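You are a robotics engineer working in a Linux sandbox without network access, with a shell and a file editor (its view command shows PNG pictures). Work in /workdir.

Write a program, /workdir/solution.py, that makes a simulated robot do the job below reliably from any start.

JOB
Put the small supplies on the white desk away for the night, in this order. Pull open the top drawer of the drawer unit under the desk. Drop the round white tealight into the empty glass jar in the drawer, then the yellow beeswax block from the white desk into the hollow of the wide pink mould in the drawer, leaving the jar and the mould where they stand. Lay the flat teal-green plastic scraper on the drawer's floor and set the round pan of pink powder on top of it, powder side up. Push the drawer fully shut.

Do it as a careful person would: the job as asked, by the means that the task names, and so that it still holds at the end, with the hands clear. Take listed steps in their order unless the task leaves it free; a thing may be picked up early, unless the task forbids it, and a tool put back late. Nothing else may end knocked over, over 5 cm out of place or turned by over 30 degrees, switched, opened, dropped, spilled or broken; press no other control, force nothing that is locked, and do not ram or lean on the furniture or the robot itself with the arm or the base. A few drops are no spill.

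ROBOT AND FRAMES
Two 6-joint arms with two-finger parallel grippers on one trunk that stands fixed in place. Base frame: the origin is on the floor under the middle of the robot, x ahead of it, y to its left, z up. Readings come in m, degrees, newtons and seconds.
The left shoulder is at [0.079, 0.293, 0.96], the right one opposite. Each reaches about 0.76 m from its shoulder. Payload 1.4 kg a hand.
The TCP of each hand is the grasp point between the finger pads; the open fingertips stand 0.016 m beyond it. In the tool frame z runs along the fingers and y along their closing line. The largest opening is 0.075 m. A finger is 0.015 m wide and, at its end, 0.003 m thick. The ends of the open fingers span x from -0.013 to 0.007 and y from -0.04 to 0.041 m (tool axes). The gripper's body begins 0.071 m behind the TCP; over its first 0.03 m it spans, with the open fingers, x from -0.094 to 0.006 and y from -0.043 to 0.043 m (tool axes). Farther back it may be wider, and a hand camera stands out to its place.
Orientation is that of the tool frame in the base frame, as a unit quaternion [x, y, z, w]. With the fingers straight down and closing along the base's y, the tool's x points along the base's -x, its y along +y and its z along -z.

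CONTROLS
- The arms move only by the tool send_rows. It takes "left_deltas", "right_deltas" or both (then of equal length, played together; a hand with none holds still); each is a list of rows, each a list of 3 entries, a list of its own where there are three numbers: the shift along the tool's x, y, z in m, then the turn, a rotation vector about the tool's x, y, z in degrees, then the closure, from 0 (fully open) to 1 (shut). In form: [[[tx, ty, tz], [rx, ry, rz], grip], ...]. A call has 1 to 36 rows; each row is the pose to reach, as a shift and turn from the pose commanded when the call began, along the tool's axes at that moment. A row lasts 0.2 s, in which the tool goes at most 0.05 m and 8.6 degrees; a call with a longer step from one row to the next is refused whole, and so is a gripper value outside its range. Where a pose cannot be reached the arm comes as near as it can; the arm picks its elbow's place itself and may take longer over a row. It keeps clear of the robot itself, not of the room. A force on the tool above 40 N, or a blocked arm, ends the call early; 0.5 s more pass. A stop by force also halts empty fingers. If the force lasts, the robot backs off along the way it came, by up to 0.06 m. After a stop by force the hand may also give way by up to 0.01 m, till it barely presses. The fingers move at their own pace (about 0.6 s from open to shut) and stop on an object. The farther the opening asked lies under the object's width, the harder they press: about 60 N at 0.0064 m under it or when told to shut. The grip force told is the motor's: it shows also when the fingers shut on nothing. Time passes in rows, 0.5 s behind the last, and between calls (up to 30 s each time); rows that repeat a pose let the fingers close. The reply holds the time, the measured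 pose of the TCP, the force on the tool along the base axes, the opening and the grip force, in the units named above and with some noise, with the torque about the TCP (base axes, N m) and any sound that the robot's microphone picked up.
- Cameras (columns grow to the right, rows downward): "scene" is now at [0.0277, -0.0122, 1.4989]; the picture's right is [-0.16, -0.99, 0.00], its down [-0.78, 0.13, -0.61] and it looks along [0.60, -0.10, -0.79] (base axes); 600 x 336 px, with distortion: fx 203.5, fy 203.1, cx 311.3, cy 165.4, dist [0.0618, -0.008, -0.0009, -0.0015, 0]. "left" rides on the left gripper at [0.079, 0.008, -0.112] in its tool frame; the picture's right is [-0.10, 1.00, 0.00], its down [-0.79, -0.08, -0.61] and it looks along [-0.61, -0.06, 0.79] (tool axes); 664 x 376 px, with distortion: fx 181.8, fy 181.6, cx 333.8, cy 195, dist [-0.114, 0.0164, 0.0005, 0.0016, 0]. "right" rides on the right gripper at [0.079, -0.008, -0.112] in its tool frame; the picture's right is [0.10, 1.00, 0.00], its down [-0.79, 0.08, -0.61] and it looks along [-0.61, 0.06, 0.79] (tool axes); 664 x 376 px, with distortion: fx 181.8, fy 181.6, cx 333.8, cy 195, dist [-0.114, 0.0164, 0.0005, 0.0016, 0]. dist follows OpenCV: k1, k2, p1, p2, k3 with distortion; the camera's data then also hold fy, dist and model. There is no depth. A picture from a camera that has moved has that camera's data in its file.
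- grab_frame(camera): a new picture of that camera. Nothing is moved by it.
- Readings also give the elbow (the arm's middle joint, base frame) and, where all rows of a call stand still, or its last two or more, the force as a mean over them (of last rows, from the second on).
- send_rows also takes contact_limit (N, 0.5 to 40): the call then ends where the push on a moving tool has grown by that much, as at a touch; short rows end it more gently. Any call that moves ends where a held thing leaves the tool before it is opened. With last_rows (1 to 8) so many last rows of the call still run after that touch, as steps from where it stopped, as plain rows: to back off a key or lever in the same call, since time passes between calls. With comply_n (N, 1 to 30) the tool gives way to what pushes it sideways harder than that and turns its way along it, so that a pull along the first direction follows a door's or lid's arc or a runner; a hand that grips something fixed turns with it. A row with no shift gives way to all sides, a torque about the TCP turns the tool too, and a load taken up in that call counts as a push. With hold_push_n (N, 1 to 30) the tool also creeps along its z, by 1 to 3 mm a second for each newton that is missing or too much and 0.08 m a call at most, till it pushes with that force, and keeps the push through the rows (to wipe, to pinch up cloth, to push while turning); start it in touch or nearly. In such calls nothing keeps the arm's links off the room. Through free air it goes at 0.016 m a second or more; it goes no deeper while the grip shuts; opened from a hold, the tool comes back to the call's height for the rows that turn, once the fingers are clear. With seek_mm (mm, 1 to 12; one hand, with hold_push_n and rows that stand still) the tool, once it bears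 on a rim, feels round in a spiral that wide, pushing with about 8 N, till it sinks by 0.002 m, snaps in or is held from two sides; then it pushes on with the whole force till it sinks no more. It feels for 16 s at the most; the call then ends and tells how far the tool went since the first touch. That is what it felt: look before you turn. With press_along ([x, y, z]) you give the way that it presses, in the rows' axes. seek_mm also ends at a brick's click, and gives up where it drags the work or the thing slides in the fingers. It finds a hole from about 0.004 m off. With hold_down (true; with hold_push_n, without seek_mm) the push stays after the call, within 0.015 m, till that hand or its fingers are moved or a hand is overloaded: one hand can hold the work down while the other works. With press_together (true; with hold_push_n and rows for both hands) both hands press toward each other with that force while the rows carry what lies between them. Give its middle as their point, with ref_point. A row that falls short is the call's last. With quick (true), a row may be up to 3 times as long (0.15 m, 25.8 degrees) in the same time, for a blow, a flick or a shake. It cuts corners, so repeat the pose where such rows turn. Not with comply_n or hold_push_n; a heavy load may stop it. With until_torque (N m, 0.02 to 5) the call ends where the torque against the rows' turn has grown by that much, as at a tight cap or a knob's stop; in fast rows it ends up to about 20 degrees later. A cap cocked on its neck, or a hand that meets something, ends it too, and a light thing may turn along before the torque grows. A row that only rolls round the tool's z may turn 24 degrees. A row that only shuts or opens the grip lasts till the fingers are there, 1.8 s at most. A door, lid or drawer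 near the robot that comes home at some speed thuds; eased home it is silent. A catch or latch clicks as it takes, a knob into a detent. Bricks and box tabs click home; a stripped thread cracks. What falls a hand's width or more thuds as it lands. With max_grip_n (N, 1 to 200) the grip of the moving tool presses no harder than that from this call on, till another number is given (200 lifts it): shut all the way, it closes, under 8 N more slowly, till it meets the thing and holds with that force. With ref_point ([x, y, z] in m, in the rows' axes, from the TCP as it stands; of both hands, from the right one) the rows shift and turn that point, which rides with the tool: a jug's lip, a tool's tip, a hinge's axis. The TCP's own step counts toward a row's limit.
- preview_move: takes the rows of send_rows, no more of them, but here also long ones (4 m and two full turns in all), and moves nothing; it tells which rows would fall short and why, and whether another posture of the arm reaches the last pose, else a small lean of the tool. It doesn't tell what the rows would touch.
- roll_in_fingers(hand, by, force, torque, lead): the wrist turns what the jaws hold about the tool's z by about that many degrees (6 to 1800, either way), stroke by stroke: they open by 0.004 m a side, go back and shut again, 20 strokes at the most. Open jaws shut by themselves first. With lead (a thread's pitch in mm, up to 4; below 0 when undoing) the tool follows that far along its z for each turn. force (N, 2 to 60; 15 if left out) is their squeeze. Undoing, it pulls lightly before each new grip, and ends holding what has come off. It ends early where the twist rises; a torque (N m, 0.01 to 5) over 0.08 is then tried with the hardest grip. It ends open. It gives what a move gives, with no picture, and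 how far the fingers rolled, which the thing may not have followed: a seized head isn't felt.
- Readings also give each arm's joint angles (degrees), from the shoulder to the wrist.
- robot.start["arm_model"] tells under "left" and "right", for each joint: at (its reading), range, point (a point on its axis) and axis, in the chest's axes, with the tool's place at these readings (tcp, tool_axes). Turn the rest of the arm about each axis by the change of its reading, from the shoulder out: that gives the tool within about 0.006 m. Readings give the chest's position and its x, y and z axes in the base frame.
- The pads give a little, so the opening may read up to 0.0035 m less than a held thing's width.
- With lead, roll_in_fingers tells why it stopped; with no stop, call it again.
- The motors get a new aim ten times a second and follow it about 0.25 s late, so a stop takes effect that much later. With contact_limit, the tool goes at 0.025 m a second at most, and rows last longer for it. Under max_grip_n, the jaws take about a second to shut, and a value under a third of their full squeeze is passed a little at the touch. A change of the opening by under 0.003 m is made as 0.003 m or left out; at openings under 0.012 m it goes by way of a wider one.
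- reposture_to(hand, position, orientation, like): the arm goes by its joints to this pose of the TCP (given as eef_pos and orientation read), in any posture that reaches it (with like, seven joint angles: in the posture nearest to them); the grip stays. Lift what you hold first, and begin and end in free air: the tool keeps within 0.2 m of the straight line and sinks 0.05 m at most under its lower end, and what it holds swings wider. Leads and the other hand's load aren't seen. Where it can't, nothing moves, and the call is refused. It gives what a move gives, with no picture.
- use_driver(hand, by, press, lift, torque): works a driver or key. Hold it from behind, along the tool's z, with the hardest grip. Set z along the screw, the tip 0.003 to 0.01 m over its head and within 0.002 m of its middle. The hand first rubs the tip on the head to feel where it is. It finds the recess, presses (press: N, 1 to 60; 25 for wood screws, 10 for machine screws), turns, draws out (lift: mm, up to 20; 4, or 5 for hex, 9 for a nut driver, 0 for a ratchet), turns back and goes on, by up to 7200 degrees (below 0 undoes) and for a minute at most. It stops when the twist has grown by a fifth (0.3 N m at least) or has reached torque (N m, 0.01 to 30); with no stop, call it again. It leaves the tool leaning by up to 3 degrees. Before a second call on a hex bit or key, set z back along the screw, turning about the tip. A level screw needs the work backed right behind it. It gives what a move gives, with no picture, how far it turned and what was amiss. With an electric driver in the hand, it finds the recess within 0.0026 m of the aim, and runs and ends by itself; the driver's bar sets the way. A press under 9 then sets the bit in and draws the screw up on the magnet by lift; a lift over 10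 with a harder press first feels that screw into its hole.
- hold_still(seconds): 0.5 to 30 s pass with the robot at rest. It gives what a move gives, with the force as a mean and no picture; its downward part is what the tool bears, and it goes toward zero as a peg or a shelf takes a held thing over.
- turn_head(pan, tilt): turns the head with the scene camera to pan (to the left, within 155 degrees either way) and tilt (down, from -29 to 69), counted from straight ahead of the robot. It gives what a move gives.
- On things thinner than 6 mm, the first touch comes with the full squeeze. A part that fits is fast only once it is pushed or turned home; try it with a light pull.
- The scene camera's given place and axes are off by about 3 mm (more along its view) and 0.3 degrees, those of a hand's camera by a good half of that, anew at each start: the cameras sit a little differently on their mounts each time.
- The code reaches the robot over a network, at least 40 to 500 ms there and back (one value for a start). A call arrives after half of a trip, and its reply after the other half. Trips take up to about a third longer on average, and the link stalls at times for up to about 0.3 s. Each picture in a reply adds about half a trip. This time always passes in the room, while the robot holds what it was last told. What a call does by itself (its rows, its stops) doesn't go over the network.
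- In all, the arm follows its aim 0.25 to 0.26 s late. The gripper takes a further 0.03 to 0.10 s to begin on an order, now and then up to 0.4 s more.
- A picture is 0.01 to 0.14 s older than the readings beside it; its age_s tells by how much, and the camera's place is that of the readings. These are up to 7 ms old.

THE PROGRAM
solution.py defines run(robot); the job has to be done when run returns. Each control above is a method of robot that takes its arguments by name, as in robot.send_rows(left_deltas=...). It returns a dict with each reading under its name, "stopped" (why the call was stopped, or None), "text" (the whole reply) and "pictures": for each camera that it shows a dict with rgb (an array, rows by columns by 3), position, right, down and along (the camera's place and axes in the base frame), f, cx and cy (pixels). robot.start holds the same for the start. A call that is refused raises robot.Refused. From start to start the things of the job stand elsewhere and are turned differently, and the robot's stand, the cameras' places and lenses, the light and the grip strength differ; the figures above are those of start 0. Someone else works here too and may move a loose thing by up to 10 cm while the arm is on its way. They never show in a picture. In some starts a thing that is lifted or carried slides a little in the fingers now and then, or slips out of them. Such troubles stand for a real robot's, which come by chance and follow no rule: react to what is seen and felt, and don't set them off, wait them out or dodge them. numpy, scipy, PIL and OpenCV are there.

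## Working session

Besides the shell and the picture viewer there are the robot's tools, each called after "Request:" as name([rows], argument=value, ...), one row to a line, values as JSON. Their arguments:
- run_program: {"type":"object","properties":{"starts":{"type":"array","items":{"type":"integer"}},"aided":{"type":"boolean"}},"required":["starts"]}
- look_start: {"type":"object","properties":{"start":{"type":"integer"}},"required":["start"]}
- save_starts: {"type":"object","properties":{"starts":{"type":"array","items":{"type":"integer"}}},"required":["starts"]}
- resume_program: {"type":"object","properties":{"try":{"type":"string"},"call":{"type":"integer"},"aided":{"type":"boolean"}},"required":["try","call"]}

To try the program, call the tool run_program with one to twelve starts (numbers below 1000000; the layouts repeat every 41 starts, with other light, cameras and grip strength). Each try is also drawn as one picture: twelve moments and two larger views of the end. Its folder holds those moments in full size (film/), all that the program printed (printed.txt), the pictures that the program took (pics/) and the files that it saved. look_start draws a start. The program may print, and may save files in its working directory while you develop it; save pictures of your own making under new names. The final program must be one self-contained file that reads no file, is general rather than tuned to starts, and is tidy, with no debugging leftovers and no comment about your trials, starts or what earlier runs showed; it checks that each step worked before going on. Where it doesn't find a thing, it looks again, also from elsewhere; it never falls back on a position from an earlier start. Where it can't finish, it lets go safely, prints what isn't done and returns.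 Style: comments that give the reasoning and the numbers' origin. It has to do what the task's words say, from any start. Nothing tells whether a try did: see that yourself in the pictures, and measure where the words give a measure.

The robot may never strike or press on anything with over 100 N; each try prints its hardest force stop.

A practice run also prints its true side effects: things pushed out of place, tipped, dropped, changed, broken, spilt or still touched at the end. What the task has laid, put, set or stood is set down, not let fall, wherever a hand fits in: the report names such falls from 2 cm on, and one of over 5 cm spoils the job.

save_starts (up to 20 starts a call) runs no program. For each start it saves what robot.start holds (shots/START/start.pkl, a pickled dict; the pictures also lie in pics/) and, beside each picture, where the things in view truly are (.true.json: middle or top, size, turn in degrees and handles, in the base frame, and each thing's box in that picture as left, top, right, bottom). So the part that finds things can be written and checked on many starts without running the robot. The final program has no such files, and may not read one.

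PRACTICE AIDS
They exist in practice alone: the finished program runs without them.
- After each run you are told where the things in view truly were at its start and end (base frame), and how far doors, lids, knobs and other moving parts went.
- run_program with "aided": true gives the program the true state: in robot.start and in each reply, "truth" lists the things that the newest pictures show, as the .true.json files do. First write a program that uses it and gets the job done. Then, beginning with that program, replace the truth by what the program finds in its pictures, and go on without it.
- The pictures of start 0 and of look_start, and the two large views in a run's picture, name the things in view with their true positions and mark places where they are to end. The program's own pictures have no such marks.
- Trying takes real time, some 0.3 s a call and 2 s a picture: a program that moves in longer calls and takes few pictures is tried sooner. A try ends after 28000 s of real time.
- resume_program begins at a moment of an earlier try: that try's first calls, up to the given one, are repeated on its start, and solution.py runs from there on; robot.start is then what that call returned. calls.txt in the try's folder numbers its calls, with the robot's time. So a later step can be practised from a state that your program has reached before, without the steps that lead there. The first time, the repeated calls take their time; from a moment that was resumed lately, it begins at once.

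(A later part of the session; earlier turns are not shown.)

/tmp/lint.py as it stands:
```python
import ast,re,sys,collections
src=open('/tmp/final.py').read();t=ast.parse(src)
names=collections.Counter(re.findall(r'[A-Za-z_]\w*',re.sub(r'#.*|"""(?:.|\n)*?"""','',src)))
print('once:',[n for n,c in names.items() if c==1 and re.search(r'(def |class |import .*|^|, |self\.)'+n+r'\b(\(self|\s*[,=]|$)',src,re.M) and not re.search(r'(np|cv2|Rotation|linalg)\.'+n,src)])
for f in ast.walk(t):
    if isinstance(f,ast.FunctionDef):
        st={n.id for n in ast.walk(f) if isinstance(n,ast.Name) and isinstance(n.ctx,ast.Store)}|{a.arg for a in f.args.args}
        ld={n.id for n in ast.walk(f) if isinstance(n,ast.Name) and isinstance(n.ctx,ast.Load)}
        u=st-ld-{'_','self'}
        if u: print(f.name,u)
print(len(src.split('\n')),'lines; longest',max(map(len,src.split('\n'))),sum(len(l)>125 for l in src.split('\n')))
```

View /tmp/m.png

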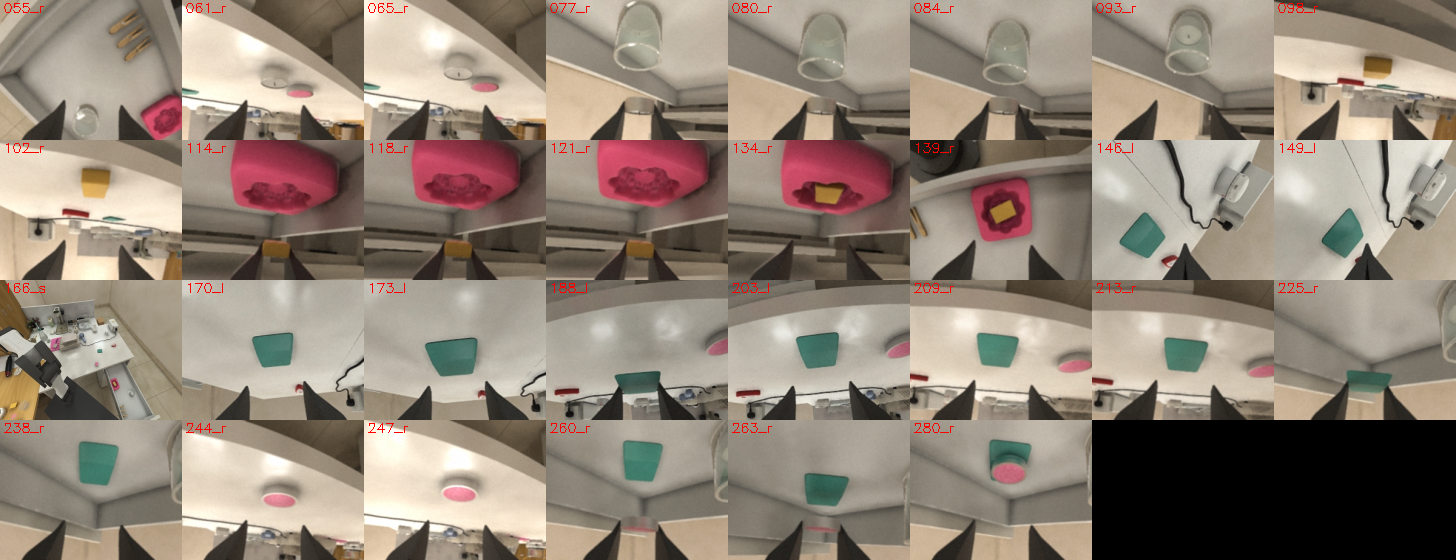

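View /tmp/m2.png

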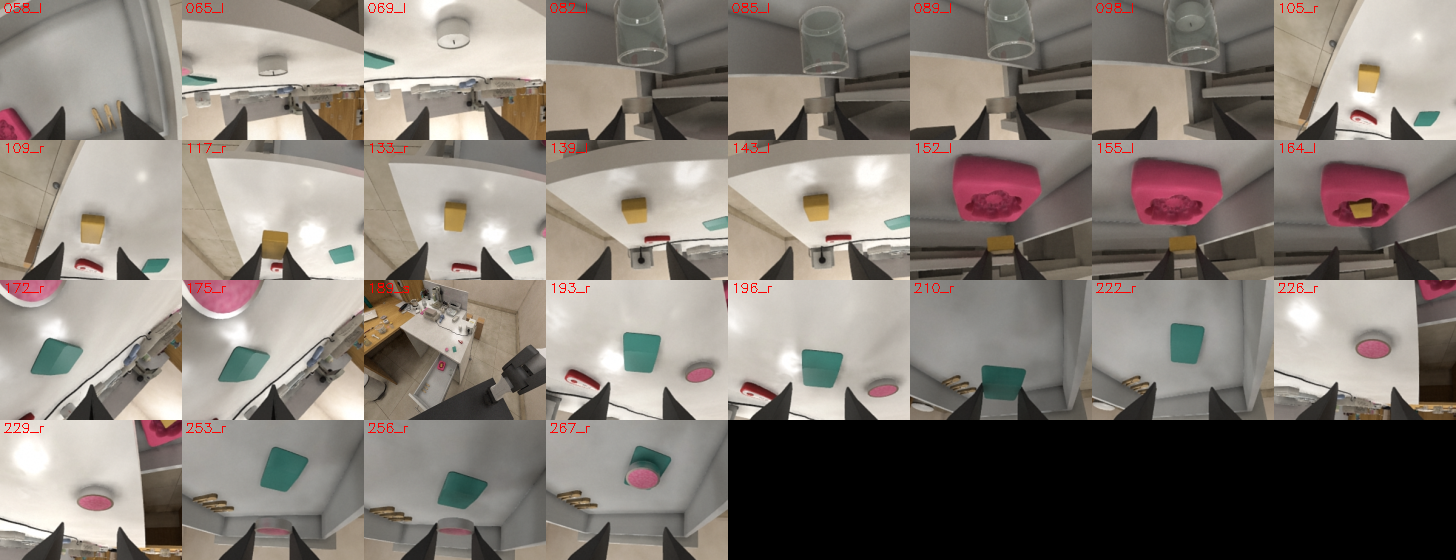

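View /tmp/m3.png

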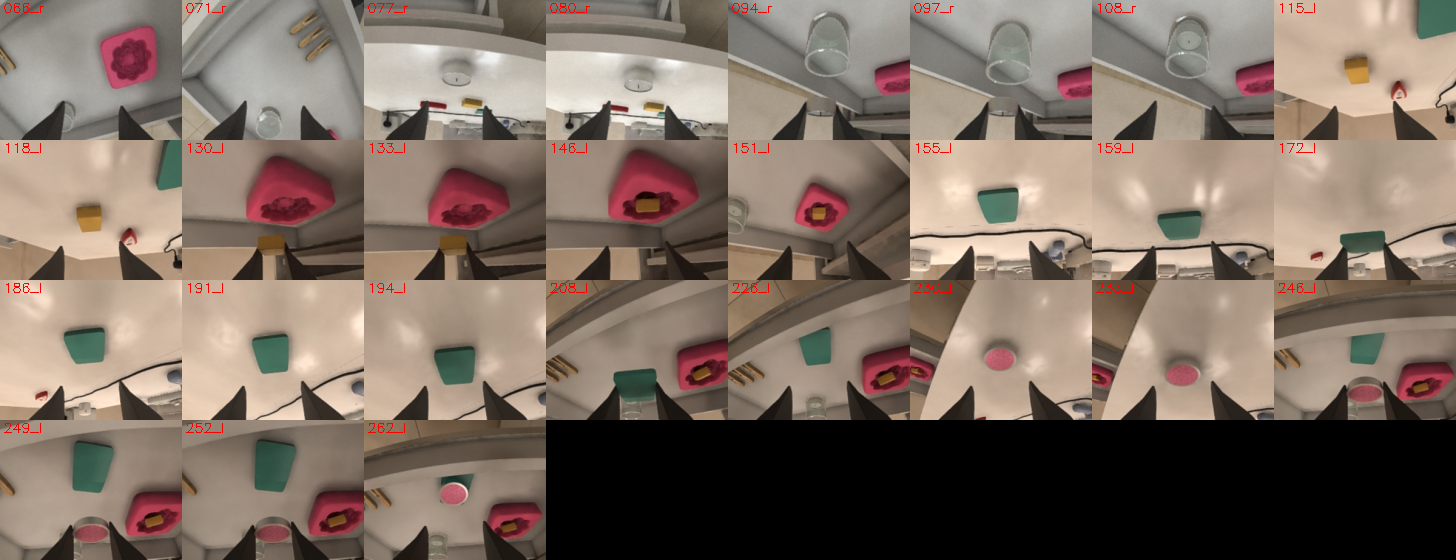

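```bash
cd /workdir && md5sum solution.py runs/050_start72141/solution.py && cp solution.py /tmp/final.py && python3 /tmp/lint.py; grep -n -i -E "truth|pickle|open\(|imwrite|\.say\(|start ?[0-9]|trial|earlier run|debug|TODO" solution.py; grep -n -E "^(import|from) |print\(" solution.py; sed -n 1,22p solution.py
```

```text
55bc59c871692b7b5f66bef802342dc9  solution.py
55bc59c871692b7b5f66bef802342dc9  runs/050_start72141/solution.py
once: ['like', 'contact_limit', 'cval', 'mode', 'borderMode', 'truncate', 'returnPoints', 'interpolation', 'default', 'its']
2048 lines; longest 122 0
790:    headings, trial = np.arctan2(level[:, 1], level[:, 0]), rad(np.arange(0, 90, 0.25))
791:    votes = (span * np.exp(-(wrap(trial[:, None] - headings, np.pi / 2) / rad(1.2)) ** 2)).sum(1)
810:    for heading in trial[votes.argmax()] + np.arange(4) * np.pi / 2:
12:from contextlib import suppress
14:import cv2
15:import numpy as np
16:from scipy.ndimage import gaussian_filter, gaussian_filter1d, map_coordinates
17:from scipy.spatial.transform import Rotation
1996:        print("The tealight cannot be made out in the jar, but it is neither on the desk nor beside the jar.")
2046:            print("Stopped because %s. Not done: %s." % (trouble, "; ".join(text for text, _ in steps[index:])))
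"""Put the small supplies on the white desk away in its top drawer.

The head finds the desk, which fixes where the furniture is. A hand pulls the drawer open by its bar.
Each supply is then found by its colour or its outline, looked at again from close by, taken, and
brought to its place, which is also looked at from close by; a further look checks that it is there.
Last, the fingertips push the drawer shut until its catch clicks.

The arms are soft and their readings are off by degrees, so every hand picture also corrects these.
Their reach is short: a thing that no one grasp can take home is first moved, or drawn, to a better
place on the desk. Lengths are in m and angles in radians, unless a name or a comment says otherwise.
"""
from contextlib import suppress

import cv2
import numpy as np
from scipy.ndimage import gaussian_filter, gaussian_filter1d, map_coordinates
from scipy.spatial.transform import Rotation

UP = np.array([0.0, 0.0, 1.0])
rad = np.radians
```

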